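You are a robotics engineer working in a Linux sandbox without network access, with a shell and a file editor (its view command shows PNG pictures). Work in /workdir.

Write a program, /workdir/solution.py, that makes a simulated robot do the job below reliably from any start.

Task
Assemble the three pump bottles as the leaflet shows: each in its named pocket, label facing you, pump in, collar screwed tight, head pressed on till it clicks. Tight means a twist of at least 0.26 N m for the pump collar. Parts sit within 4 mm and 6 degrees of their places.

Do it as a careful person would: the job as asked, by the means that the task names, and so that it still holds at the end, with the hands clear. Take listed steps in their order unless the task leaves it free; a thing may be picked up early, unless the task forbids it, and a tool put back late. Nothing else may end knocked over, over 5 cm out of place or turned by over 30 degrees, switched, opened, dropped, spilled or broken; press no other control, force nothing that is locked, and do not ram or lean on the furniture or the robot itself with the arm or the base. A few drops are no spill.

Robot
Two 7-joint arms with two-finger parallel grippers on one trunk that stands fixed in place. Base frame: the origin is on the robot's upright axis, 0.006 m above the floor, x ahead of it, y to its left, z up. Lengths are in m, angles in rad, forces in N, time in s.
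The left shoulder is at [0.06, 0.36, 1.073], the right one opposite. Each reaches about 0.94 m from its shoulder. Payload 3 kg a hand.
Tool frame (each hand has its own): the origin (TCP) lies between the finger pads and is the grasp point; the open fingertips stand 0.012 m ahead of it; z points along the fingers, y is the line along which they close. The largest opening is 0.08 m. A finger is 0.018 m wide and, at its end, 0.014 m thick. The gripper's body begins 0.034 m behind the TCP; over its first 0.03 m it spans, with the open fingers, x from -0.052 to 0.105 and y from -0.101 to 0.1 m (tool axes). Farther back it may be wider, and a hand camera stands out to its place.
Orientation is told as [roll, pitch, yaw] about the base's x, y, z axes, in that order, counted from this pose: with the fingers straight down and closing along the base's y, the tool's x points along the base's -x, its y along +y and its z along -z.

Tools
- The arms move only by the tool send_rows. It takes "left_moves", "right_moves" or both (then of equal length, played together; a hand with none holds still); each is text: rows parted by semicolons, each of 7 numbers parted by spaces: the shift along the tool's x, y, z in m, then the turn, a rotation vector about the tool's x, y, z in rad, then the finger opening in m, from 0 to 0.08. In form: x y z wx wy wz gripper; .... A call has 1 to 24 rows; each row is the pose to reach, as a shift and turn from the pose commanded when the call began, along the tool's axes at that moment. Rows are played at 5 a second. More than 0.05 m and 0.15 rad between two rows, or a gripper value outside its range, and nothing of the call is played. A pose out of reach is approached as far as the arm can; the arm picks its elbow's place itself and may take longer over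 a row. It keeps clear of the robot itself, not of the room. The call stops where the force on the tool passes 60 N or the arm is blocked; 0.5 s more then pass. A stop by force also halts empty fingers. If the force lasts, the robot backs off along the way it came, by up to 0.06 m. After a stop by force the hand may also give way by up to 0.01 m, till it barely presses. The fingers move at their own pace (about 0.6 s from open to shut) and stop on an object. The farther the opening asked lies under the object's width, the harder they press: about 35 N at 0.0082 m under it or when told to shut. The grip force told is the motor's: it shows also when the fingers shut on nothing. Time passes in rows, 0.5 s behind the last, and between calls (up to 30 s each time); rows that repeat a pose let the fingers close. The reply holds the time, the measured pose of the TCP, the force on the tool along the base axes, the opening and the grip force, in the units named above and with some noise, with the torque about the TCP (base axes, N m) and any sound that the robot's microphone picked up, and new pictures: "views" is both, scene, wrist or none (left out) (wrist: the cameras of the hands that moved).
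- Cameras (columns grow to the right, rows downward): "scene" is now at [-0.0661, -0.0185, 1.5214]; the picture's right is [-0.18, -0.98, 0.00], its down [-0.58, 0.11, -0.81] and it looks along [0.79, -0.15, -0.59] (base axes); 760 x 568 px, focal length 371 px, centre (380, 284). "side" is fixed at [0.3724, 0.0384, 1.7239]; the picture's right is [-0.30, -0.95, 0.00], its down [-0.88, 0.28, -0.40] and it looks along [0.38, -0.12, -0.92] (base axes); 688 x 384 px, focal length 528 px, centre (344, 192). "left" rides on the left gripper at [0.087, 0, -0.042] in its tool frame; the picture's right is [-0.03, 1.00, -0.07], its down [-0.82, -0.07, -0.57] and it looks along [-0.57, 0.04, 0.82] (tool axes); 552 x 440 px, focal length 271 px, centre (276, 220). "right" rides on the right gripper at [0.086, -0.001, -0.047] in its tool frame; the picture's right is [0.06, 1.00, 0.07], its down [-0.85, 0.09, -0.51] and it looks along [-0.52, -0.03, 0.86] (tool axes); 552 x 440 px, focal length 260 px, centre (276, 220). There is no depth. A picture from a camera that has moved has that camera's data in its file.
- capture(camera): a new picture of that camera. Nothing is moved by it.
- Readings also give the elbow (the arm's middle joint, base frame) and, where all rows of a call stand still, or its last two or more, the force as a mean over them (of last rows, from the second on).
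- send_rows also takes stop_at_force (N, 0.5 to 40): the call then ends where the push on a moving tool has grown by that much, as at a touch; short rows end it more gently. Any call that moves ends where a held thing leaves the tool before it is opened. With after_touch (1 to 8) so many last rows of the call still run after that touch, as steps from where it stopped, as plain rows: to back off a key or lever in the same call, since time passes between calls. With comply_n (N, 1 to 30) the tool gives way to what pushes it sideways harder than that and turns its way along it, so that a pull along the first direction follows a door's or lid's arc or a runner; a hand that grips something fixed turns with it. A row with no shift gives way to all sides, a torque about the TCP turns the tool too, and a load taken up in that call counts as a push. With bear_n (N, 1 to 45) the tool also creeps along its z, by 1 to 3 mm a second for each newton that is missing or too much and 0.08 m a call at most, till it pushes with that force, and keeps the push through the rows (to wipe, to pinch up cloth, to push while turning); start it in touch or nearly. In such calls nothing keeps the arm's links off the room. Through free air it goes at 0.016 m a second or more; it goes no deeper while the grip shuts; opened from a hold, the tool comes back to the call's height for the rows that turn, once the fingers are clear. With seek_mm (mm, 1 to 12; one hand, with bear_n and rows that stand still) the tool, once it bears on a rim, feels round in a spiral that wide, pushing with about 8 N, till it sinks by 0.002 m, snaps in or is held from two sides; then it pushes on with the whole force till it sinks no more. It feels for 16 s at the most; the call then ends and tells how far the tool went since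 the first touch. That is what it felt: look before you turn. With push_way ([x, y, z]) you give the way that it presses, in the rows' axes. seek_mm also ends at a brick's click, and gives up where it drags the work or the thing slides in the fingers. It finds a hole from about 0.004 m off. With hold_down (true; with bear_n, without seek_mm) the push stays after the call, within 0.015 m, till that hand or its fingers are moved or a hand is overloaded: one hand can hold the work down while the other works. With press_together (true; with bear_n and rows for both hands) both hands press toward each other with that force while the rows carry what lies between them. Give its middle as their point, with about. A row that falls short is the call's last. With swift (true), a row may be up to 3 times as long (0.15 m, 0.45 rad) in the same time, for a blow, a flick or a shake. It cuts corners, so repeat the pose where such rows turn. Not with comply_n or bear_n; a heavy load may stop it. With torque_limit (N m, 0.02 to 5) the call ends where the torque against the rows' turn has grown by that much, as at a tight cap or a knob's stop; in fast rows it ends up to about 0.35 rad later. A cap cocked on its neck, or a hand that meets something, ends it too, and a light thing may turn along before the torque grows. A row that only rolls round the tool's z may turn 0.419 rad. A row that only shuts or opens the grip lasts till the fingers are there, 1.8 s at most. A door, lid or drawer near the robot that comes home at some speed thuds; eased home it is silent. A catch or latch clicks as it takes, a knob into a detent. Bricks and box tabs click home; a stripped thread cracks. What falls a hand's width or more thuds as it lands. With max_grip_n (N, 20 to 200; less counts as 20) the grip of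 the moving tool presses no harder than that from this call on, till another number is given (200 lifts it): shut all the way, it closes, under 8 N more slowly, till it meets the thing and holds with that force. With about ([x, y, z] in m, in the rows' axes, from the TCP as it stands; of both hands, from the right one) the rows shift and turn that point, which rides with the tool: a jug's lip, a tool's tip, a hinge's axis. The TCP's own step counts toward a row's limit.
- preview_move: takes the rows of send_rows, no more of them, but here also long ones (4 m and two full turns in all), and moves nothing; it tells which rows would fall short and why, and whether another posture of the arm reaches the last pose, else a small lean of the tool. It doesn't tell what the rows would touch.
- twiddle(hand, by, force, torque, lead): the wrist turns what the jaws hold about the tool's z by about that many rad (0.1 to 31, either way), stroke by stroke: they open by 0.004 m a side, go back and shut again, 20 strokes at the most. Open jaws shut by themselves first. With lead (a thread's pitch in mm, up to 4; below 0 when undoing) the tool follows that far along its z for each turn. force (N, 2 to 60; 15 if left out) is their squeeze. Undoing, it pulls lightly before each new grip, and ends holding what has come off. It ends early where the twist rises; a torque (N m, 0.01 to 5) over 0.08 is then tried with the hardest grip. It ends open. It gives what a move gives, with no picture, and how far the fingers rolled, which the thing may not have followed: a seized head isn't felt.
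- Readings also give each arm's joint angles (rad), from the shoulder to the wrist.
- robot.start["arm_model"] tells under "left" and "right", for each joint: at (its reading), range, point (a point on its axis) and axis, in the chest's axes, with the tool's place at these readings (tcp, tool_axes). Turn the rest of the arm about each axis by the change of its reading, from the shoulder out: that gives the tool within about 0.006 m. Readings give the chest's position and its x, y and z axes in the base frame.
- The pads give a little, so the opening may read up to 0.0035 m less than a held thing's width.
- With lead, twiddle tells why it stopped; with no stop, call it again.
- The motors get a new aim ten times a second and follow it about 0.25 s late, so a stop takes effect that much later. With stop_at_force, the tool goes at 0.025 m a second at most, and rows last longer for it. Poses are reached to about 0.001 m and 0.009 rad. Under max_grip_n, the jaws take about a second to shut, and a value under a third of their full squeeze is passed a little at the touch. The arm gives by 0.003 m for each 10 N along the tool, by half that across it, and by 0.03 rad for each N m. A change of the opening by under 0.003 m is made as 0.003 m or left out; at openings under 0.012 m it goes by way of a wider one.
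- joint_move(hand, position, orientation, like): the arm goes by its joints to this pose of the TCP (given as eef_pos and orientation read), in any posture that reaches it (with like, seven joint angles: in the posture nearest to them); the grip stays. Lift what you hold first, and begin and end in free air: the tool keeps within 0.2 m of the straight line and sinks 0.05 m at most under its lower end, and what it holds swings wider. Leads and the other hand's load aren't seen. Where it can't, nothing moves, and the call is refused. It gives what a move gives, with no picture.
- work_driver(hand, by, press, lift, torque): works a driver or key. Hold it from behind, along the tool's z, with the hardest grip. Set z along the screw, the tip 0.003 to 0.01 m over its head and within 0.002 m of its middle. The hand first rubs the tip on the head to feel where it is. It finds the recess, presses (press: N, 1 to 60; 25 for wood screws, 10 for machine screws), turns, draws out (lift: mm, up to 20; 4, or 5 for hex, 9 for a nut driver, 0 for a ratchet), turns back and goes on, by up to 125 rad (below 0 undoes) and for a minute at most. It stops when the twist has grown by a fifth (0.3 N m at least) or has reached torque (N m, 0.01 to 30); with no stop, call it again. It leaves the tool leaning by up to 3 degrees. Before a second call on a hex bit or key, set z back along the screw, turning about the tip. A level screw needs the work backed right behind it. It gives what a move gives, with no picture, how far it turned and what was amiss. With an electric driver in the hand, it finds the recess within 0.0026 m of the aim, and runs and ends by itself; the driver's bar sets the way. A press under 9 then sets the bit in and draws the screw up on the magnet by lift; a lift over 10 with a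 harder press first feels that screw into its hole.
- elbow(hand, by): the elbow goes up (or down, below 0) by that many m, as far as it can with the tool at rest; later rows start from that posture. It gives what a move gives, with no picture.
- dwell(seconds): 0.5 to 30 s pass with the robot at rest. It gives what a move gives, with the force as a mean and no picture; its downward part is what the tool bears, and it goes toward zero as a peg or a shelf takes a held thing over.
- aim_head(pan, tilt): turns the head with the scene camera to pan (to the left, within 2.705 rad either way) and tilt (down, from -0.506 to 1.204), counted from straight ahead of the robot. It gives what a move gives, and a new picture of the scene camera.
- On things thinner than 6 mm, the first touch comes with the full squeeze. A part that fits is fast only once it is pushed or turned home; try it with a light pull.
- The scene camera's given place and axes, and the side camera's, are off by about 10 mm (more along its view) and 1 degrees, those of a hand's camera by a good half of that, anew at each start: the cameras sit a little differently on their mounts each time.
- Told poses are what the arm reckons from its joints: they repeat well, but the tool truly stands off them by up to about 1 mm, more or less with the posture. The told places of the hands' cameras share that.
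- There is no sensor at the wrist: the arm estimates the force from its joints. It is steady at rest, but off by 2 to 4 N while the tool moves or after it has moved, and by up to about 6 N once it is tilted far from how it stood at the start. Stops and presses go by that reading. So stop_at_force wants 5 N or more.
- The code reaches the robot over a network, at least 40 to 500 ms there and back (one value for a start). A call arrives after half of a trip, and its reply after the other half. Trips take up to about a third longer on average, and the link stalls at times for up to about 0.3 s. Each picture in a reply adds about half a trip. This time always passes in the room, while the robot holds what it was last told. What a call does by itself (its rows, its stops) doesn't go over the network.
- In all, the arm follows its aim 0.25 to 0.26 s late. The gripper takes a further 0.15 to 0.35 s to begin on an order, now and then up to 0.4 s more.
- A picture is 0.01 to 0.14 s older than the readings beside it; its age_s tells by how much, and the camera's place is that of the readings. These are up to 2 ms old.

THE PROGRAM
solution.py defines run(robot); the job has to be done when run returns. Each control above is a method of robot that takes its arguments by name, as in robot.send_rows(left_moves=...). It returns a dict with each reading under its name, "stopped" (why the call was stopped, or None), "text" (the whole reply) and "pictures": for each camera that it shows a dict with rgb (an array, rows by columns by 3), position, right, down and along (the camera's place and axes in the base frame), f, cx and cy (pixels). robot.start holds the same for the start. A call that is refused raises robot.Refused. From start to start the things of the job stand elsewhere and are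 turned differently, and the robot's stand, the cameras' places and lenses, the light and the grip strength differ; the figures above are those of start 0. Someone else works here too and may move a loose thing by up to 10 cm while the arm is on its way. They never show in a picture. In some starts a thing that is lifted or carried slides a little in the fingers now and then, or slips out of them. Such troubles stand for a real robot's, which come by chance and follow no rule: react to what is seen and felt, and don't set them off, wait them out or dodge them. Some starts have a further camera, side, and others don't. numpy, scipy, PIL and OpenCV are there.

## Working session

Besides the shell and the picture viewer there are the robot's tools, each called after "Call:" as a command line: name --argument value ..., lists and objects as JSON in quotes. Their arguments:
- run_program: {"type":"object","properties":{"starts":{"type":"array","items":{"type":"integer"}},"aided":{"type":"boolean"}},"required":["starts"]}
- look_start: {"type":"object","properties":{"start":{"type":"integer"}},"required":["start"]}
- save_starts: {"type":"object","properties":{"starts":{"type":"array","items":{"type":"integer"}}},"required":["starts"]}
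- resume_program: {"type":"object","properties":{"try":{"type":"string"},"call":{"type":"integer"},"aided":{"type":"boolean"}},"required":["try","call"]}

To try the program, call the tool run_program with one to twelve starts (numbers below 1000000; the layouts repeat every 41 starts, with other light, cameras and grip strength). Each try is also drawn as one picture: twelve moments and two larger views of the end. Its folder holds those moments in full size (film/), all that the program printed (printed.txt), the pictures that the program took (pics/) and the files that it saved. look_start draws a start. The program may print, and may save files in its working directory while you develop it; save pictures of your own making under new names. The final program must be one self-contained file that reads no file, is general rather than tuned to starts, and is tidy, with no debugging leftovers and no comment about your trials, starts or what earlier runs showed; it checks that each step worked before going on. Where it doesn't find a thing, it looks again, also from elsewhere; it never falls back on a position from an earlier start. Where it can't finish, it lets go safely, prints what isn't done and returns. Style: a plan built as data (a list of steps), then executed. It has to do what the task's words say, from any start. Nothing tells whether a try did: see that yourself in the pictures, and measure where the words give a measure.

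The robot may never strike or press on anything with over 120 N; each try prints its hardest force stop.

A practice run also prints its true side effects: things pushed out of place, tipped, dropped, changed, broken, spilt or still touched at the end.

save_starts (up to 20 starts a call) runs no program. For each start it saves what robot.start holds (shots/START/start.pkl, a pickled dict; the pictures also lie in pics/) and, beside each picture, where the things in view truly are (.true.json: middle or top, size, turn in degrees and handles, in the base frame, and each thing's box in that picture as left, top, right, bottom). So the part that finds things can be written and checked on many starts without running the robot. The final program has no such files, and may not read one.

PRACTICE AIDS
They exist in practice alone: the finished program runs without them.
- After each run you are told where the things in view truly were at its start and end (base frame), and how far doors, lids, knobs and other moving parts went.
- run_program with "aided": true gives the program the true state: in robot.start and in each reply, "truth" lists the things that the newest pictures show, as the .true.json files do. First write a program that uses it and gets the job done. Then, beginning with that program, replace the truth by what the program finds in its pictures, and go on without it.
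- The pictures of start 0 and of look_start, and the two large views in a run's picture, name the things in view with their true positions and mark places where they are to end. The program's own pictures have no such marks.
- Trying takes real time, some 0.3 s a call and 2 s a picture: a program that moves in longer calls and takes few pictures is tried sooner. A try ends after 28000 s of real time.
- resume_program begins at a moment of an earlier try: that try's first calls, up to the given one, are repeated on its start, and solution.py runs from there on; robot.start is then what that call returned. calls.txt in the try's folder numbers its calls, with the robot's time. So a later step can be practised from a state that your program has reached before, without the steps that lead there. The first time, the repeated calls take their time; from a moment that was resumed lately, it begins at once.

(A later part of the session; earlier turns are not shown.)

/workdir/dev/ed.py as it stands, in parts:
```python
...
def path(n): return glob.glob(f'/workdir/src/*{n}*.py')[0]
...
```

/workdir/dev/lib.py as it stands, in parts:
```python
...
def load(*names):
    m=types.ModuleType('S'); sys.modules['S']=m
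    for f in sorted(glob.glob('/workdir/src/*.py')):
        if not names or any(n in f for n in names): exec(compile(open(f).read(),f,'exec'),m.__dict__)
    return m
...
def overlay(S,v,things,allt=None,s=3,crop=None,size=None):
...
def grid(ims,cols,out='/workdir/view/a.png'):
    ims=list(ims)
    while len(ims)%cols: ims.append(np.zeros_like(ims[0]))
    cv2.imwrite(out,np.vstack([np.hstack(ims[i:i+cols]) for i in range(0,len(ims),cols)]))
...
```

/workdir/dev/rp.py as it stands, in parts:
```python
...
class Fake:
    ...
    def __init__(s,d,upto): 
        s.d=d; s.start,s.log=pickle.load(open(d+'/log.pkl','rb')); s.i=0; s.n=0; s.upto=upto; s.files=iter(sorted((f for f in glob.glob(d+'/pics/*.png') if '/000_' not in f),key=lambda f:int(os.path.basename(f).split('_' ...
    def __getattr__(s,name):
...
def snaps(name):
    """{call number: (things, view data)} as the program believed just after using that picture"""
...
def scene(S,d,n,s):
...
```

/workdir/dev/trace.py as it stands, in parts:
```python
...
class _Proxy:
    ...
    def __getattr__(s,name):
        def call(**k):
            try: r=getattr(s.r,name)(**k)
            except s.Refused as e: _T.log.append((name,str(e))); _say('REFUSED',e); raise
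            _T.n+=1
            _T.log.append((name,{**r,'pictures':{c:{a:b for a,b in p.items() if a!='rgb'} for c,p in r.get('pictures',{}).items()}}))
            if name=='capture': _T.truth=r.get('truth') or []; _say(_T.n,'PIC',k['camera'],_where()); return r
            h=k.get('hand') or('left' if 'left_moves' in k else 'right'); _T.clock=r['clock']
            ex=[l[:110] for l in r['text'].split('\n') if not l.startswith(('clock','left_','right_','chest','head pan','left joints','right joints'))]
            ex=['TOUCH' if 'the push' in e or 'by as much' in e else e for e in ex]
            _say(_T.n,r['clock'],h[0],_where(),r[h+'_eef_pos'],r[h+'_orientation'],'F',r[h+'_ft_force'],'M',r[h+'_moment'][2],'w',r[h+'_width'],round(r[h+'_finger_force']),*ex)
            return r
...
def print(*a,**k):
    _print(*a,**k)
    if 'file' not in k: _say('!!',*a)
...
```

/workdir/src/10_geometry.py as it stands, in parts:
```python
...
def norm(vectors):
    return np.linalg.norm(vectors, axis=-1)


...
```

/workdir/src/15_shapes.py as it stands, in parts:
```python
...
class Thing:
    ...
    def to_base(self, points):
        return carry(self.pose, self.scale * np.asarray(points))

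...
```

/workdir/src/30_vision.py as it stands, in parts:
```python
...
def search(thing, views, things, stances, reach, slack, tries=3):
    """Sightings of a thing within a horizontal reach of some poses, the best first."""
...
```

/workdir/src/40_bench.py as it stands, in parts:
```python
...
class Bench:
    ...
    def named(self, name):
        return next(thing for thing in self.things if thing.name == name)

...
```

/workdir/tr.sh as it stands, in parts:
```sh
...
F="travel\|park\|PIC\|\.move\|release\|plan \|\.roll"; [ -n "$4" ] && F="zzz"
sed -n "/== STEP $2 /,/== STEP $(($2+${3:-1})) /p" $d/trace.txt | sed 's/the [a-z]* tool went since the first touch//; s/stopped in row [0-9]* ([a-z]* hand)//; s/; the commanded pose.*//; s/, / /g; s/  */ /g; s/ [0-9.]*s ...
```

```bash
cd /workdir; for s in 201 202 203 205 206; do echo "--- $s"; sed -n '/== STEP 14/,$p' runs/023_start$s/trace.txt | grep -E "inhand|bottle|put.feel|press_on|sits|head (True|False)|!!" | grep -v "final\|PIC" | awk '/inhand/{p=1} /!!/{p=0} p' | sed -E 's/^([0-9]+) [0-9.]+ ([lr]) [a-z_]*\.([a-z_.]*) \[[^,]*, [^,]*, ([0-9.]*)\] \[([^]]*)\] F/\1 \2 \3 z \4 F/; s/moved \[[^]]*\] [-0-9.]* //; s/ [0-9.]*s$//; s/  +/ /g' | cut -c1-110 | head -24; done
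```

```text
--- 201
 inhand third head 0.54 [ 0. -0.4 -0. ] [-0. 0. 0.6] err [ 0.7 -0.8 0.9] yaw -1 tilt 0/0
 spot brown bottle True 0.77 err [ 2. -0.1 0.7] yaw 1 tilt 0/0
388 r put.feel z 0.9373 F [0.1, -0.4, 1.8] M 0.14 w 0.0245 64 stops so far: 1, the hardest at 60 N TOUCH
389 r press_on.bear z 0.9301 F [3.4, -1.6, 26.3] M 0.05 w 0.0245 64 stops so far: 1, the hardest at 60 N
390 r press_on.bear z 0.9307 F [0.4, -0.7, 1.5] M -0.04 w 0.0245 64 stops so far: 1, the hardest at 60 N
 spot third head False 0.31 err [ -6.5 -0.7 -10. ] yaw -4 tilt 0/36
 spot third head False 0.32 err [ -6.5 -0.6 -10. ] yaw -4 tilt 0/36
 spot third head False 0.31 err [ -6.5 -0.7 -10. ] yaw -4 tilt 0/36
--- 202
 inhand third head 0.49 [ 0. -0.3 0. ] [ 0. 0. -2.4] err [ 1.5 -0.6 0.9] yaw 2 tilt 0/0
 spot brown bottle True 0.75 err [-0.6 -0.7 1.1] yaw -0 tilt 0/0
 inhand third head 0.59 [ 0. -0.4 -0. ] [0. 0. 4.] err [ 0.7 -0. 1.6] yaw -2 tilt 0/0
 spot brown bottle True 0.79 err [-0.2 -0.7 1.1] yaw -0 tilt 0/0
 inhand third head 0.47 [ 0. -0.2 -0. ] [-0. 0. 1.2] err [1.6 1. 1.3] yaw -4 tilt 0/0
 spot brown bottle True 0.77 err [-0.6 -0.7 1.1] yaw -0 tilt 0/0
491 r put.feel z 0.8996 F [0.7, 0.3, 0.9] M -0.01 w 0.0219 55 TOUCH
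492 r press_on.bear z 0.8927 F [-4.1, -4.1, 32.7] M -0.19 w 0.0219 54 heard: snap
493 r press_on.bear z 0.8926 F [0.6, 0.2, 3.3] M -0.15 w 0.0219 55
 spot third head True 0.48 err [ 1.3 -0.2 1.4] yaw 0 tilt 0/0
 spot second head True 0.73 err [ 0.7 -1.3 0.9] yaw -0 tilt 0/0
 inhand second head 0.58 [ 0. -0.2 -0. ] [-0. -0. -0.6] err [ 0.3 -0.6 0.9] yaw 1 tilt 0/0
 spot green bottle True 0.77 err [ 0.9 -0.7 1.1] yaw -1 tilt 0/0
507 r put.feel z 0.9055 F [0.2, -0.2, 0.4] M -0.05 w 0.0216 55 TOUCH
508 r press_on.bear z 0.8978 F [-2.2, -3.4, 27.5] M -0.15 w 0.0216 55 heard: snap
509 r press_on.bear z 0.8983 F [1.5, 0.4, 3.1] M -0.12 w 0.0216 55
 spot second head True 0.68 err [ 0.1 -0.6 -0.6] yaw -1 tilt 0/8
 spot first head True 0.74 err [-0.8 1. 0.9] yaw 0 tilt 0/0
 inhand first head 0.10 [-0. 0.3 4.5] [-0.1 -0.6 2.8] err [ 1.3 -0.4 -2.8] yaw -4 tilt 1/0
 spot blue bottle True 0.66 err [-0.4 0.1 1.1] yaw -0 tilt 0/0
526 l put.feel z 0.9052 F [1.4, 0.7, 1.6] M 0.26 w 0.0216 56 TOUCH
527 l press_on.bear z 0.8979 F [-3.0, 4.0, 34.9] M 0.06 w 0.0216 55 heard: snap
528 l press_on.bear z 0.8983 F [2.6, -0.3, 2.2] M 0.19 w 0.0216 54
 spot first head False 0.18 err [-0.3 0.7 1.4] yaw -4 tilt 0/0
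--- 203
 inhand second head 0.52 [ 0. -0.7 -0. ] [-0. -0. 0.1] err [-1.1 -0.6 0.1] yaw -0 tilt 0/0
 spot brown bottle True 0.75 err [ 0.5 -0.3 0.4] yaw 0 tilt 0/0
396 l put.feel z 0.9285 F [0.8, 0.6, -2.3] M 0.12 w 0.0254 50 TOUCH
397 l press_on.bear z 0.9283 F [-6.5, 1.6, 35.0] M 0.09 w 0.0254 50
398 l press_on.bear z 0.9281 F [0.2, -0.5, 1.5] M 0.13 w 0.0254 50
399 l press_on.move z 0.9317 F [0.5, -1.5, -2.1] M 0.07 w 0.0254 50
400 l press_on.feel z 0.928 F [-0.9, -0.7, -2.0] M 0.15 w 0.0254 50 TOUCH
401 l press_on.bear z 0.9245 F [-6.6, 3.2, 41.5] M 0.1 w 0.0251 50
402 l press_on.bear z 0.9204 F [1.7, -2.9, 1.4] M 0.06 w 0.0251 50
 spot second head True 0.62 err [ 1. -0.6 -3.9] yaw -0 tilt 0/10
 spot first head True 0.76 err [-0.8 1.1 -0.1] yaw -1 tilt 0/0
 inhand first head 0.54 [ 0.1 0.5 -0. ] [-0. -0. -1.6] err [-1.1 -0. 0.1] yaw -0 tilt 0/0
 spot green bottle True 0.68 err [ 1.1 -0.3 0.4] yaw 0 tilt 0/0
418 r put.feel z 0.9291 F [0.7, 1.1, 2.9] M 0.15 w 0.0254 50 TOUCH
419 r press_on.bear z 0.9291 F [-3.9, -1.7, 35.0] M 0.03 w 0.0254 50
420 r press_on.bear z 0.9292 F [1.2, 1.8, 2.5] M 0.01 w 0.0254 50
421 r press_on.move z 0.9326 F [1.0, 0.3, 0.8] M -0.02 w 0.0254 50
422 r press_on.feel z 0.9268 F [2.5, 2.6, 1.4] M 0.24 w 0.0254 50 TOUCH
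423 r press_on.bear z 0.9199 F [-5.8, -4.2, 38.6] M 0.24 w 0.0254 51 heard: snap
424 r press_on.bear z 0.9198 F [1.6, 1.3, 2.3] M 0.07 w 0.0254 50
 spot first head True 0.68 err [-0.7 -0. 1.1] yaw -2 tilt 0/0
 spot third head True 0.83 err [-0.5 -0.8 -0.1] yaw -0 tilt 0/0
 inhand third head 0.60 [-0. 0. 0.] [ 0. -0. -1.6] err [ 0.1 0.3 -0.1] yaw 1 tilt 0/0
 spot blue bottle True 0.70 err [ 1. -0.7 0.4] yaw 2 tilt 0/0
--- 205
 inhand second head 0.61 [-0. -0.3 0. ] [ 0. 0. -0.1] err [-0.4 0.2 -0.4] yaw 1 tilt 0/0
 spot brown bottle True 0.77 err [ 0.7 -0.4 -0.4] yaw -0 tilt 0/0
 inhand second head 0.63 [-0. 0.3 -0. ] [ 0. 0. -0.2] err [-0.9 0.2 -0.2] yaw 1 tilt 0/0
 spot brown bottle True 0.75 err [ 0.5 -0.1 -0.4] yaw -0 tilt 0/0
529 r put.feel z 0.9009 F [-1.8, 1.3, 1.3] M 0.26 w 0.0221 35 stops so far: 1, the hardest at 60 N TOUCH
530 r press_on.bear z 0.8927 F [-6.5, -3.0, 27.2] M 0.15 w 0.0218 35 heard: snap stops so far: 1, the hardest 
531 r press_on.bear z 0.8928 F [-1.7, 1.4, 3.4] M 0.13 w 0.0218 35 stops so far: 1, the hardest at 60 N
 spot second head True 0.70 err [-1.6 0.1 -1.1] yaw 0 tilt 0/4
 spot third head True 0.76 err [-1. -0.5 0.4] yaw -0 tilt 0/0
 inhand third head 0.57 [ 0. -0.6 -0. ] [-0. 0. -0.1] err [-1.4 0.7 -0.6] yaw 0 tilt 0/0
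 spot green bottle True 0.78 err [ 0.2 -0.5 -0.4] yaw 0 tilt 0/0
545 r put.feel z 0.901 F [-1.3, 0.5, 1.6] M -0.01 w 0.0221 35 stops so far: 1, the hardest at 60 N TOUCH
546 r press_on.bear z 0.8978 F [-4.0, -4.1, 32.3] M 0.15 w 0.0221 35 stops so far: 1, the hardest at 60 N
547 r press_on.bear z 0.8955 F [-0.1, 0.1, 2.3] M 0.01 w 0.0221 35 stops so far: 1, the hardest at 60 N
 spot third head False 0.38 err [-3.5 1.8 -9.1] yaw -2 tilt 0/23
 spot third head False 0.39 err [-3.6 1.7 -9.1] yaw -2 tilt 0/23
 spot third head False 0.36 err [-3.5 1.6 -9.1] yaw -2 tilt 0/23
--- 206
 inhand third head 0.59 [ 0. -0.7 -0. ] [-0.5 -0. 0.5] err [ 0.5 -0.5 0.1] yaw -0 tilt 1/0
 spot brown bottle True 0.75 err [ 0.3 -0. 0.4] yaw -2 tilt 0/0
400 r put.feel z 0.9034 F [3.0, -0.5, 2.0] M -0.15 w 0.0224 51 stops so far: 5, the hardest at 64 N TOUCH
401 r press_on.bear z 0.8991 F [-3.4, -4.7, 33.5] M -0.15 w 0.0224 51 stops so far: 5, the hardest at 64 N
402 r press_on.bear z 0.9 F [2.3, 1.7, 2.5] M -0.17 w 0.0224 51 stops so far: 5, the hardest at 64 N
403 r press_on.move z 0.9085 F [2.2, -1.8, -1.1] M -0.17 w 0.0224 51 stops so far: 5, the hardest at 64 N
404 r press_on.feel z 0.9012 F [2.7, 0.5, 0.6] M -0.07 w 0.0224 51 stops so far: 5, the hardest at 64 N TOUCH
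405 r press_on.bear z 0.8955 F [0.9, -1.2, 5.0] M 0.08 w 0.0224 51 heard: snap stops so far: 6, the hardest at
406 r press_on.bear z 0.8959 F [1.9, -0.8, 1.2] M 0.08 w 0.0224 51 stops so far: 6, the hardest at 66 N
 spot third head True 0.65 err [-0.5 -0.6 0.9] yaw 0 tilt 0/0
 spot second head True 0.75 err [-0.3 -0.8 0.1] yaw 0 tilt 0/0
 inhand second head 0.60 [-0. 0. -0.] [0. 0. 0.2] err [ 0.4 -0.9 -0.3] yaw -0 tilt 0/0
 spot green bottle True 0.72 err [ 0.7 -0.7 0.4] yaw -3 tilt 0/0
420 r put.feel z 0.9048 F [3.5, 0.3, 1.5] M 0.09 w 0.0225 51 stops so far: 6, the hardest at 66 N TOUCH
421 r press_on.bear z 0.9042 F [-2.7, -5.1, 34.0] M 0.06 w 0.0225 51 stops so far: 6, the hardest at 66 N
422 r press_on.bear z 0.9042 F [4.0, -0.4, 2.1] M 0.06 w 0.0225 51 stops so far: 6, the hardest at 66 N
423 r press_on.move z 0.9092 F [3.3, -0.9, -0.7] M 0.14 w 0.0225 51 stops so far: 6, the hardest at 66 N
424 r press_on.feel z 0.9044 F [2.9, -1.3, 1.6] M 0.08 w 0.0225 51 stops so far: 6, the hardest at 66 N TOUCH
425 r press_on.bear z 0.8962 F [-1.8, -5.0, 35.9] M -0.02 w 0.0225 50 heard: snap stops so far: 6, the hardest
426 r press_on.bear z 0.8967 F [4.3, -0.1, 3.9] M -0.1 w 0.0225 51 stops so far: 6, the hardest at 66 N
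 spot second head True 0.74 err [ 0.1 -1. -0.1] yaw -1 tilt 0/1
 spot first head True 0.75 err [ 0.1 -0.2 0.1] yaw -1 tilt 0/0
 inhand first head 0.69 [ 0. -0.5 0. ] [-0. 0. 0.5] err [ 0.4 -0.9 -0.2] yaw 1 tilt 0/0
 spot blue bottle True 0.72 err [ 1.1 -0.2 0.4] yaw -3 tilt 0/0
```

```bash
cd /workdir && cat > dev/pic.py <<'E'
"""pic.py [crop x0,y0,x1,y1,zoom] start:call,call ... -> view/a.png (rotated 180)"""
import sys,glob,os,pickle,cv2,numpy as np
from lib import grid
args=sys.argv[1:]; crop=None
if ':' not in args[0]: crop=[float(x) for x in args.pop(0).split(',')]
ims=[]
for a in args:
    name,ns=a.split(':'); d=glob.glob(f'/workdir/runs/{name}')[0] if 'start' in name else sorted(glob.glob(f'/workdir/runs/*_start{name}'))[-1]
    calls=[int(l.split()[0]) for l in open(d+'/trace.txt') if ' PIC ' in l]
    files=sorted((f for f in glob.glob(d+'/pics/*.png') if '/000_' not in f),key=lambda f:int(os.path.basename(f).split('_')[0]))
    for n in map(int,ns.split(',')):
        i=next(i for i,c in enumerate(calls) if c>=n); im=cv2.imread(files[i])[::-1,::-1]
        if crop: x0,y0,x1,y1=map(int,crop[:4]); im=cv2.resize(im[y0:y1,x0:x1],None,fx=crop[4],fy=crop[4],interpolation=cv2.INTER_CUBIC)
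        im=np.uint8(255*(im/255)**.65); cv2.putText(im,f'{name}:{calls[i]}',(4,14),0,.5,(0,255,255),1); ims.append(im)
grid(ims,min(len(ims),int(1400/ims[0].shape[1])))
E
cd dev; python pic.py 160,40,340,240,1.8 201:386,391 205:543,548 202:505,510 203:394,403
```

```text
(no output)
```

View /workdir/view/a.png

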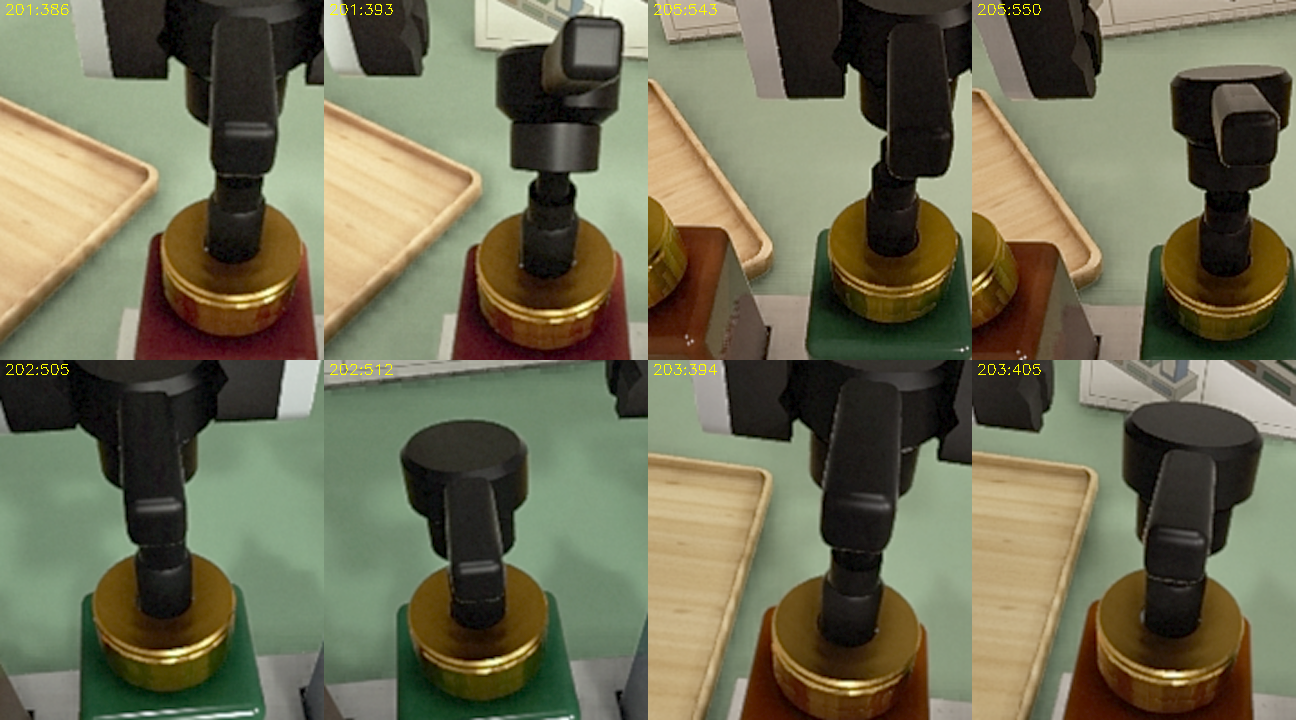

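```bash
cd /workdir && (cd dev; (for s in 200 201 202; do python -c "import rp; rp.snaps('$s')"; done >/dev/null 2>&1 &) ; (for s in 203 205 206; do python -c "import rp; rp.snaps('$s')"; done >/dev/null 2>&1 &) ); sed -i "s/'chest','head pan'/'chest','stops so far','head pan'/" dev/trace.py; for s in 200 203 205; do echo "--- $s"; grep -B24 "line up" runs/023_start$s/trace.txt | grep -E "inhand|present.travel|!!" | sed -E 's/ stops so far.*//; s/ F \[.*w / w /; s/ [0-9.]*s$//; s/  +/ /g; s/present.travel.move//; s/,//g' | cut -c1-130 | head -18; done; grep -B9 -A12 "slipped" runs/023_start203/trace.txt | sed -E 's/  +/ /g; s/,//g' | cut -c1-250
```

```text
--- 200
168 359.6 r  [0.6439 0.1805 0.926] [-0.002 -0.108 0.794] w 0.034 44
 inhand third collar 0.79 [-0. -0.4 0. ] [-0.5 -0. -4.6] err [-0.1 0.3 0.2] yaw 0 tilt 1/1
170 361.5 r  [0.6446 0.1803 0.926] [-0.002 -0.103 0.714] w 0.034 44
 inhand third collar 0.80 [-0. 0. 0.] [0.5 0. 4.6] err [0.5 0.1 0.2] yaw 0 tilt 0/0
172 363.6 r  [0.6445 0.1807 0.9259] [-0.002 -0.103 0.786] w 0.034 44
 inhand third collar 0.76 [ 0. 0.1 -0. ] [-0.5 -0. -4.6] err [ 0.3 -0.4 0.1] yaw 0 tilt 0/0
174 365.5 r  [0.6441 0.1804 0.9253] [-0.007 -0.099 0.719] w 0.034 44
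 inhand third collar 0.80 [-0. -0.4 0. ] [-0.5 -0. -4.6] err [ 0.2 -0.1 0.5] yaw 0 tilt 0/0
!! Trying to lay the left collar on: the third collar does not line up with its place.
--- 203
308 649.5 r  [0.6456 -0.0103 0.9349] [0.0 -0.004 0.462] w 0.0378 50
 inhand third collar 0.70 [-0. -0.3 0. ] [ 0. -0. -4.6] err [-0.1 -0.2 1. ] yaw 0 tilt 0/0
310 652.0 r  [0.6472 -0.0107 0.9346] [-0.009 0.0 0.401] w 0.0378 50
 inhand third collar 0.70 [-0. 0. -0.] [-0. 0. 4.6] err [-0.5 -0.7 0.7] yaw 0 tilt 0/0
312 654.3 r  [0.6477 -0.0104 0.9338] [0.0 0.0 0.473] w 0.0378 50
 inhand third collar 0.64 [0. 0.4 0. ] [ 0. -0. -4.6] err [-0.2 0. -0.1] yaw 0 tilt 0/0
314 656.7 r  [0.6474 -0.0111 0.9347] [0.002 0.002 0.398] w 0.0378 50
 inhand third collar 0.70 [ 0. -0.2 0. ] [-0. 0. 4.6] err [-0.4 -0.9 0.8] yaw 0 tilt 0/0
!! Trying to lay the right collar on: the third collar does not line up with its place.
317 661.7 r  [0.6478 -0.0104 0.9346] [-0.007 0.005 0.461] w 0.0378 49
 inhand third collar 0.67 [-0. 0.2 0. ] [ 0. -0. -4.6] err [-0.1 -0. 0.7] yaw 0 tilt 0/0
319 664.1 r  [0.6477 -0.0106 0.9349] [-0.002 0.0 0.389] w 0.0378 50
 inhand third collar 0.70 [ 0. -0.1 0. ] [-0. 0. 4.6] err [-0.1 -0.3 1. ] yaw 0 tilt 0/0
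321 666.5 r  [0.6474 -0.011 0.9349] [-0.002 -0.002 0.466] w 0.0378 50
 inhand third collar 0.64 [-0. 0.2 -0. ] [ 0. -0. -4.6] err [-0.5 -0.5 1. ] yaw 0 tilt 0/0
323 668.9 r  [0.6472 -0.0104 0.9345] [-0.004 0.004 0.391] w 0.0378 50
 inhand third collar 0.70 [ 0. -0.5 0. ] [-0. 0. 4.6] err [-0.6 -0.4 0.6] yaw 0 tilt 0/0
!! Trying to lay the right collar on: the third collar does not line up with its place.
--- 205
114 271.7 r  [0.5919 0.1193 0.983] [0.003 -0.003 0.779] w 0.0119 35
 inhand first pump 0.52 [-0. -0. 0.] [0. 0. 4.6] err [-0.1 -0.7 1.1] yaw 0 tilt 0/0
116 274.3 r  [0.5909 0.1194 0.9797] [-0.009 -0.002 0.858] w 0.0119 35
 inhand first pump 0.60 [-0. 0.1 0. ] [0. 0. 4.6] err [ 0.2 0.1 -0.2] yaw 0 tilt 0/0
118 277.0 r  [0.5907 0.1195 0.9789] [0.0 0.002 0.93] w 0.0119 34
 inhand first pump 0.63 [-0. 0.4 0. ] [0. 0. 4.6] err [-0.7 -0.5 0. ] yaw 0 tilt 0/0
120 279.7 r  [0.5913 0.1196 0.9792] [0.0 0.002 1.014] w 0.0119 35
 inhand first pump 0.63 [0. 0.2 0. ] [0. 0. 4.6] err [-0.3 -0.3 -0.7] yaw 0 tilt 0/0
!! Trying to put the left pump in: the first pump does not line up with its place.
406 830.3 l  [0.5576 -0.0307 0.9079] [0.002 -0.299 -1.045] w 0.0327 35
 inhand third collar 0.65 [-0. 0.3 0. ] [-1.3 0. -4.4] err [-0.1 0.3 0. ] yaw 0 tilt 0/0
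408 832.9 l  [0.5574 -0.0314 0.9083] [0.002 -0.3 -1.117] w 0.0327 35
 inhand third collar 0.70 [ 0. 0.1 -0. ] [ 1.3 -0. 4.4] err [-0.2 -0.3 0.4] yaw 0 tilt 0/0
410 835.8 l  [0.5576 -0.0307 0.9081] [-0.002 -0.295 -1.026] w 0.0327 35
 inhand third collar 0.65 [ 0. -0.5 -0. ] [ 1.3 -0. 4.4] err [-0.5 0.1 0.2] yaw 0 tilt 0/0
412 838.4 l  [0.5573 -0.0307 0.9082] [0.002 -0.3 -0.955] w 0.0327 35
 inhand third collar 0.68 [-0. 0.5 0. ] [ 1.3 -0. 4.4] err [-0.3 -0.6 -0.7] yaw 0 tilt 0/0
!! Trying to lay the right collar on: the third collar does not line up with its place.
 plan holder left cost 0.2 lean 0.1 at [0. 0.0387 0.0304] way [0. 0. 1.] 0.1s
28 89.9 r travel.park.move [0.4215 -0.4208 1.0974] [0.004 -0.003 0.007] F [0.4 1.7 -1.0] M -0.01 w 0.0 38
29 94.9 l approach.travel.move [0.8232 0.1759 0.8383] [-0.005 -0.099 -0.08] F [2.1 -2.1 0.0] M 0.07 w 0.0409 0
30 PIC left take.approach.picture
 spot holder True 0.91 moved [-0.2 0.2 -0. ] -0.0 err [-0.6 -0.2 0.1] yaw -0 tilt 0/0 0.1s
31 96.9 l bring.take.move [0.8245 0.177 0.802] [-0.005 -0.099 -0.08] F [-0.2 -0.2 0.8] M 0.02 w 0.0409 0
32 99.1 l bring.take.feel [0.8248 0.1772 0.7675] [0.003 -0.098 -0.082] F [0.5 -2.0 0.0] M 0.09 w 0.0409 0
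33 100.4 l bring.take.grip [0.8248 0.1776 0.7675] [0.003 -0.098 -0.08] F [0.5 -1.1 0.3] M 0.05 w 0.0205 50
34 101.9 l bring.take.move [0.8244 0.177 0.8028] [0.0 -0.103 -0.073] F [1.8 -0.6 -1.1] M -0.09 w 0.0 29 stopped in row 3 (left hand): the held thing left the tool; the commanded pose is now the measured one
!! Trying to set the holder with its name plates to the front: the holder slipped out of the fingers.
35 103.3 l back_off.release [0.8245 0.1771 0.8026] [0.0 -0.103 -0.073] F [1.7 -0.5 -1.3] M -0.08 w 0.026 0
36 106.3 l back_off.feel [0.8246 0.1773 0.8523] [0.0 -0.103 -0.073] F [0.4 -0.2 -2.2] M -0.17 w 0.026 0
37 129.5 l look.travel.move [0.726 0.0732 0.9962] [0.002 0.009 0.604] F [-0.5 -1.2 -0.4] M -0.01 w 0.0797 0
38 PIC left find.look.picture
39 132.5 l look.travel.move [0.7589 0.1797 1.0127] [0.002 0.161 -0.607] F [-0.6 -1.0 0.2] M 0.05 w 0.0797 0
40 PIC left find.look.picture
 spot holder True 0.93 moved [ -0.6 1.4 -35.4] -0.6 err [-0.2 -0.5 0.1] yaw 0 tilt 0/0 2.1s
 plates [0. 0.] ('brown' 'green' 'blue')
41 138.0 l look.travel.move [0.7511 0.0564 0.9427] [0.0 -0.19 0.869] F [0.3 0.3 -0.5] M 0.04 w 0.0797 0
42 PIC left find_front.look.picture
 plates [2.6 0. ] ('brown' 'green' 'blue')
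 plan holder left cost 0.2 lean 0.1 at [0. 0.0387 0.0304] way [0. 0. 1.] 0.0s
```

```bash
cd /workdir && cat > dev/ih.py <<'E'
import sys,re,numpy as np
for f in sys.argv[1:]:
    for l in open(f+'/trace.txt'):
        if ' PIC ' in l: n=l.split()[0]
        m=re.search(r'inhand (.*?) ([0-9.]+) \[.*err \[(.*?)\] yaw (\S+) tilt (\d+)/(\d+)',l)
        if m and (np.abs(np.array(m[3].split(),float)).max()>2 or int(m[6])>1 or int(m[5])>1 or float(m[2])<.42 or 3<abs(int(m[4]))): print(f[-8:],n,re.sub(' +',' ',l[9:-6]))
E
python dev/ih.py runs/023_* | head -40; grep -h -B2 "stopped on the collar" runs/023_*/trace.txt | sed -E 's/  +/ /g; s/,//g; s/screw_collar.//; s/the commanded.*//; s/stops so.*//' | cut -c1-190 | head -24
```

```text
start200 46  holder 0.61 [-0.1 0. 6.8] [-0.2 7. -0.2] err [-0.6 0.4 -5.7] yaw 0 tilt 7/0
start200 48  holder 0.58 [-0.1 0. -2.6] [ 0.2 -2.8 0. ] err [-0.6 0.6 -4.5] yaw -0 tilt 3/7
start201 96  brown bottle 0.77 [ 0.1 -0. 5.4] [0.5 0.5 0.6] err [0.6 0.6 2.4] yaw -1 tilt 1/0
start201 98  brown bottle 0.72 [-0. -0.1 0. ] [-0. 0. -0.7] err [0.4 0.1 2.6] yaw 1 tilt 0/0
start201 115  first pump 0.62 [ 0. -1. 0.] [ 0. -0. -4.6] err [1.3 0.8 2.7] yaw 0 tilt 0/0
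start201 117  first pump 0.54 [ 0. -0.3 -0. ] [ 0. -0. -0.] err [1.2 0.5 3. ] yaw 0 tilt 0/1
start201 149  second pump 0.59 [-0. -1.1 -1.6] [-0.6 -2.2 0. ] err [2. 0.5 2.3] yaw 0 tilt 2/1
start201 164  third collar 0.48 [ 0. -0. -0.6] [-0.1 8.8 -0. ] err [-0.2 -0.9 0.4] yaw 0 tilt 9/0
start201 166  third collar 0.76 [-0.4 -0.2 -0.1] [ 0.5 -7.8 4.6] err [0.6 0.1 1.4] yaw 0 tilt 8/9
start201 232  first collar 0.73 [-0.3 0.1 -0.7] [-1.1 -0.1 -4.5] err [0.5 0.4 2.2] yaw 0 tilt 0/0
start201 234  first collar 0.77 [ 0. -0.3 0. ] [-0. 0. -0.] err [-0.2 0.6 2.6] yaw 0 tilt 0/0
start202 74  green bottle 0.69 [0. 0.1 0. ] [ 0. -0. 6.6] err [ 0.4 -0.3 0.9] yaw -8 tilt 0/0
start202 76  green bottle 0.65 [-0. 0.1 -0. ] [-0. 0. 0.] err [-0.1 -0. 0.9] yaw -8 tilt 0/0
start202 489  third head 0.47 [ 0. -0.2 -0. ] [-0. 0. 1.2] err [1.6 1. 1.3] yaw -4 tilt 0/0
start202 523  first head 0.10 [-0. 0.3 4.5] [-0.1 -0.6 2.8] err [ 1.3 -0.4 -2.8] yaw -4 tilt 1/0
start203 83  green bottle 0.65 [ 0. 0. -0.] [-0. 0. 4.5] err [-1.3 0.9 2.7] yaw -1 tilt 0/0
start203 85  green bottle 0.68 [ 0. -0.1 -0. ] [-0. 0. -0.1] err [-1.5 0.7 2.1] yaw -0 tilt 0/0
start206 48  holder 0.74 [ 0. -0.3 0. ] [ 0. -0. 0.] err [-2.2 0.1 -0.2] yaw 1 tilt 1/0
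261 470.0 l tighten [0.6494 0.1806 0.8678] [0.003 0.016 -2.696] F [-2.0 1.4 41.2] M -0.18 w 0.0333 44
262 470.8 l tighten [0.6501 0.1806 0.8679] [0.005 0.014 -2.7] F [0.9 -1.1 3.9] M 0.04 w 0.0333 44 
!! Trying to screw the left collar tight: the hand was stopped on the collar.
--
337 598.4 r tighten [0.5927 0.0467 0.8884] [-0.005 -0.004 1.56] F [-7.6 -8.3 41.7] M 0.03 w 0.036 64
338 599.5 r tighten [0.5932 0.0465 0.8887] [0.0 -0.007 1.468] F [-3.2 -0.1 4.8] M 0.0 w 0.036 64 
!! Trying to screw the right collar tight: the hand was stopped on the collar.
--
372 753.6 r tighten [0.577 0.0439 0.8521] [0.002 -0.016 0.232] F [-6.9 -0.8 35.7] M 0.22 w 0.033 36
373 754.9 r tighten [0.5771 0.0439 0.8525] [0.0 -0.011 0.18] F [-4.1 0.4 2.7] M 0.12 w 0.033 35 
!! Trying to screw the middle collar tight: the hand was stopped on the collar.
--
206 370.8 r tighten [0.6455 0.124 0.8567] [-0.003 0.001 1.647] F [-3.7 -4.9 42.2] M -0.15 w 0.0332 50
207 371.8 r tighten [0.6463 0.1242 0.8572] [0.0 0.0 1.569] F [0.5 -1.7 4.1] M -0.1 w 0.0332 51 
!! Trying to screw the left collar tight: the hand was stopped on the collar.
--
278 480.8 r tighten [0.6495 0.052 0.8567] [-0.005 0.002 1.545] F [-2.8 -6.7 43.2] M -0.09 w 0.0328 51 
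279 481.6 r tighten [0.6498 0.0523 0.8577] [0.0 0.003 1.541] F [2.1 -1.1 1.2] M -0.06 w 0.0328 51 
!! Trying to screw the middle collar tight: the hand was stopped on the collar.
--
289 496.7 r tighten [0.6572 0.0543 0.8567] [-0.016 0.002 2.634] F [-1.3 -5.2 38.0] M -0.08 w 0.0335 51 
290 497.6 r tighten [0.6577 0.0545 0.8568] [-0.017 0.0 2.601] F [0.0 -0.1 3.4] M 0.02 w 0.0335 51 
!! Trying to screw the middle collar tight: the hand was stopped on the collar.
--
```

```bash
cd /workdir && sed -n '/== STEP 16/,/!!/p' runs/023_start206/trace.txt | grep -E "put.feel|press_on|head (True|False)|heard" | sed -E 's/stops so.*//; s/  +/ /g; s/,//g' | cut -c1-130; ls runs/023_*/snaps.pkl; cd dev; python pic.py 130,20,410,260,1.6 202:489,523,531 202:74 201:164 200:46
```

```text
 spot first head True 0.75 moved [0.5 0.1 0. ] -0.3 err [ 0.1 -0.2 0.1] yaw -1 tilt 0/0 0.0s
440 725.0 r bring.put.feel [0.6664 -0.0144 0.9095] [-0.002 0.0 -0.117] F [1.8 -1.1 1.8] M 0.07 w 0.0223 51 
441 726.8 r put.press_on.bear [0.6676 -0.014 0.9091] [0.002 -0.007 -0.117] F [-3.5 -3.7 34.3] M 0.01 w 0.0223 52 
442 728.5 r put.press_on.bear [0.6661 -0.0143 0.9088] [-0.003 0.002 -0.117] F [3.0 -0.5 0.6] M -0.1 w 0.0221 51 
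443 729.7 r put.press_on.move [0.663 -0.0147 0.9146] [-0.003 0.002 -0.117] F [2.7 -0.5 -0.9] M -0.1 w 0.0221 51 
444 730.8 r put.press_on.feel [0.6634 -0.0144 0.9107] [-0.003 0.002 -0.117] F [3.3 -1.2 1.2] M -0.1 w 0.0221 51 
445 732.6 r put.press_on.bear [0.6666 -0.0136 0.9107] [0.012 -0.024 -0.119] F [-6.6 -6.1 43.8] M -0.06 w 0.0221 51 
446 734.3 r put.press_on.bear [0.664 -0.0141 0.9105] [0.002 0.0 -0.117] F [2.1 0.4 2.6] M -0.05 w 0.0221 50 
447 735.5 r put.press_on.move [0.668 -0.0155 0.9142] [0.002 0.0 -0.117] F [-0.1 -0.1 -0.7] M 0.0 w 0.0221 50 
448 736.7 r put.press_on.feel [0.6684 -0.0151 0.9105] [0.002 0.0 -0.119] F [1.9 -1.0 1.6] M 0.05 w 0.0221 51 
449 738.5 r put.press_on.bear [0.6741 -0.015 0.9057] [0.017 -0.016 -0.122] F [6.8 -2.0 37.7] M 0.01 w 0.0224 51 
450 740.2 r put.press_on.bear [0.6682 -0.0153 0.9045] [0.0 0.005 -0.119] F [3.1 0.2 2.8] M -0.01 w 0.0223 52 
451 741.8 r put.let_go.release [0.6683 -0.0154 0.9033] [0.0 0.005 -0.119] F [4.5 -0.2 1.3] M 0.05 w 0.0482 0 heard: thud 
 spot first head False 0.20 moved [0. 0. 0.] 0.0 err [ -3.5 -80.8 -0.1] yaw 0 tilt 0/1 0.0s
 spot first head False 0.18 moved [0. 0. 0.] 0.0 err [ -3.2 -80.7 -0.1] yaw 0 tilt 0/1 0.0s
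 spot first head False 0.18 moved [0. 0. 0.] 0.0 err [ -3.8 -81. -0.1] yaw 0 tilt 0/1 0.0sls: cannot access 'runs/023_*/snaps.pkl': No such file or directory
```

View /workdir/view/a.png

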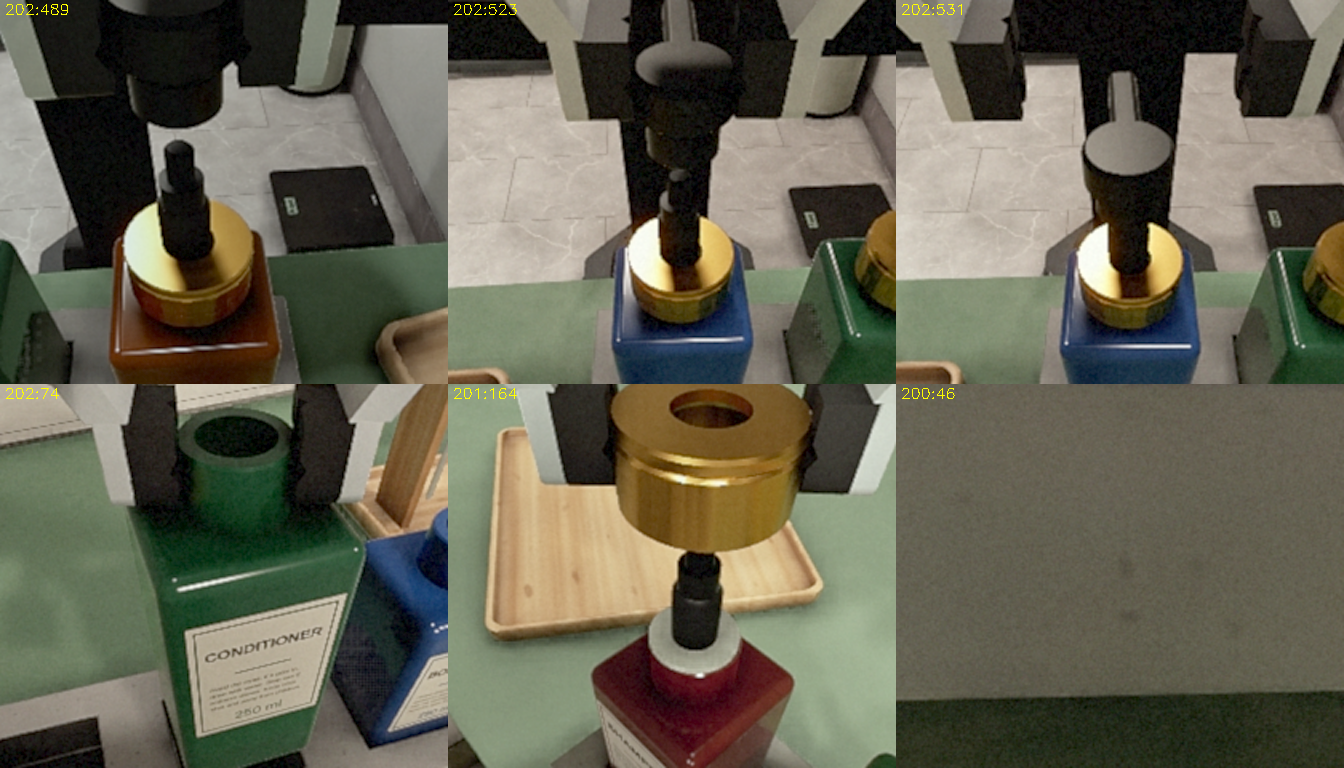

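```bash
cd /workdir; ls runs/023_*/snaps.pkl; python - <<'E'
import re,glob,numpy as np
for kind in('bottle','head'):
    o=[]
    for f in sorted(glob.glob('runs/02[23]_*')):
        first=True
        for l in open(f+'/trace.txt'):
            if '.grip' in l: first=True
            m=re.search(r'inhand \S+ '+kind+r' ([0-9.]+) \[.*?\] \[(.*?)\] err \[(.*?)\] yaw (\S+)',l)
            if m and first:
                first=False; a=(int(m[4])+45)%90-45; o.append((round(a+float(m[2].split()[2])),a))
    print(kind,'before,after',o)
E
cat dev/lib.py | head -50
```

```text
runs/023_start200/snaps.pkl
runs/023_start201/snaps.pkl
runs/023_start202/snaps.pkl
runs/023_start203/snaps.pkl
runs/023_start205/snaps.pkl
runs/023_start206/snaps.pkl
bottle before,after [(1, 1), (0, 0), (0, 0), (0, -4), (1, 2), (0, 0), (0, -1), (1, 3), (0, 0), (2, 0), (0, -1), (1, -2), (-1, -8), (0, 0), (-2, 0), (4, -1), (-1, 1), (-1, 1), (0, 1), (-1, -1), (0, 1), (2, 1), (1, 2)]
head before,after [(-1, 0), (0, 0), (0, 0), (0, -2), (0, -1), (0, 2), (0, 1), (-1, -4), (0, 0), (-2, 0), (-1, 1), (1, 1), (0, 0), (0, 0), (0, 0), (2, 1)]
import sys,glob,pickle,numpy as np,cv2,types
np.set_printoptions(precision=4,suppress=True,linewidth=170)
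def load(*names):
    m=types.ModuleType('S'); sys.modules['S']=m
    for f in sorted(glob.glob('/workdir/src/*.py')):
        if not names or any(n in f for n in names): exec(compile(open(f).read(),f,'exec'),m.__dict__)
    return m
def runs(pat='01[89]'): return sorted(glob.glob(f'/workdir/runs/{pat}_start*/data.pkl'))
class FakeArm:
    def __init__(s,S,side,mount): s.S=S; s.side=side; s.told_mount=mount; s.mount_error=np.zeros(6); s.width=.08; s.held=None; s.balance=None
    @property
    def mount(s): return s.told_mount@s.S.pose(s.mount_error[:3],s.mount_error[3:])
def true_things(S,T):
    h=[t for t in T if 'holder' in t['name']][0]; k=h['size'][0]/.26; tz=(h['centre'][2]-.018*k+h['foot_top_z'][0]+h['foot_top_z'][1]-.036*k)/3
    out=[]
    for t in T:
        n=t['name']; x,y,z=t['centre']; a=np.radians(t['yaw'])
        if 'holder' in n: sh,z,n=S.HOLDER,tz,'holder'
        elif n.endswith('bottle'): sh,z,n=S.BOTTLES[n.split()[0]],z-.058*k,n.split()[0]+' bottle'
        elif 'dip' in n: sh,z,n=S.PUMP,tz+.12*k,'pump'
        elif 'collar' in n: sh,z,n=S.COLLAR,tz+.005*k,'collar'
        elif 'head' in n: sh,z,n=S.HEAD,tz+.005*k,'head'; x,y=np.array([x,y])+.01275*k*np.array([-np.sin(a),np.cos(a)])
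        elif n=='pump tray': sh,z=S.PUMP_TRAY,tz
        else: continue
        out.append(S.Thing(n,sh,S.upright(x,y,z,a),k))
    return out
def dataset(S,f):
    d=pickle.load(open(f,'rb')); arms={}; V=[]
    for l in d['log'][1::-1]+d['log'][2:]:
        a=arms.setdefault(l['side'],FakeArm(S,l['side'],l['mount'])); a.width=l['width']
        v=S.View(a,l['pic']); v.tag=l['tag']; v.rgb=l['pic']['rgb']; V.append(v)
    V[:2]=V[1::-1]
    return arms,V,true_things(S,d['things']),d
def overlay(S,v,things,allt=None,s=3,crop=None,size=None):
    im=cv2.resize(v.rgb[...,::-1],None,fx=s,fy=s,interpolation=cv2.INTER_CUBIC)
    for t in things:
        p=v.edges(t,allt or things)["point"]
        for q in v.project(p): cv2.circle(im,tuple(int(round(c)) for c in (q+.5)*s-.5),1,(255,0,255),-1)
    if crop is not None:
        c=(v.project(np.array(crop))*s).astype(int); w,h=size
        im=cv2.getRectSubPix(im,(w,h),(float(np.clip(c[0],0,im.shape[1]-1)),float(np.clip(c[1],0,im.shape[0]-1))))
    return cv2.rotate(im,cv2.ROTATE_180)
def grid(ims,cols,out='/workdir/view/a.png'):
    ims=list(ims)
    while len(ims)%cols: ims.append(np.zeros_like(ims[0]))
    cv2.imwrite(out,np.vstack([np.hstack(ims[i:i+cols]) for i in range(0,len(ims),cols)]))
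def calibrated(S,f):
    arms,V,T,d=dataset(S,f); m,P=pickle.load(open(f.replace('data','cal'),'rb'))
    for s in arms: arms[s].mount_error=m[s]
    for t,(p,k) in zip(T,P): t.pose,t.scale=p,k
```

```bash
cd /workdir/dev && cat > h1.py <<'E'
from lib import *; import rp,re
S=load(); ims=[]
for name in ('201','203','205','206'):
    d,sn=rp.snaps(name); L=open(d+'/trace.txt').read().split('\n'); c=0
    for a,b in zip(L,L[1:]):
        m=re.search(r'spot (\w+ head) True',b)
        if 'approach' in a and 'PIC' in a and m and not c:
            n=int(a.split()[0]); B,v=rp.scene(S,d,n,sn[n]); t=B.named(m[1]); c=1
            v.rgb=np.uint8(255*(v.rgb/255)**.55); ims.append(overlay(S,v,[t],B.things,s=4,crop=t.to_base((0,-.008,.012)),size=(340,340)))
for name,n in (('203',427),('206',429),('202',496),('206',409)):
    d,sn=rp.snaps(name); n=min(k for k in sn if k>=n); B,v=rp.scene(S,d,n,sn[n]); t=min((t for t in B.things if t.kind=='head'),key=lambda t:np.linalg.norm(t.at-v.tool[:3,3]))
    v.rgb=np.uint8(255*(v.rgb/255)**.55); ims.append(overlay(S,v,B.things,B.things,s=2,crop=t.to_base((0,0,-.005)),size=(340,340)))
grid(ims,4); print([ (t['name'],t['size']) for t in sn[n]['truth'] if 'head' in t['name'] or 'holder' in t['name']])
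E
python h1.py
```

```text
[('stone bottle holder', [0.247, 0.087, 0.034]), ('pump head', [0.024, 0.048, 0.021]), ('pump head', [0.024, 0.048, 0.021]), ('pump head', [0.024, 0.048, 0.021])]
```

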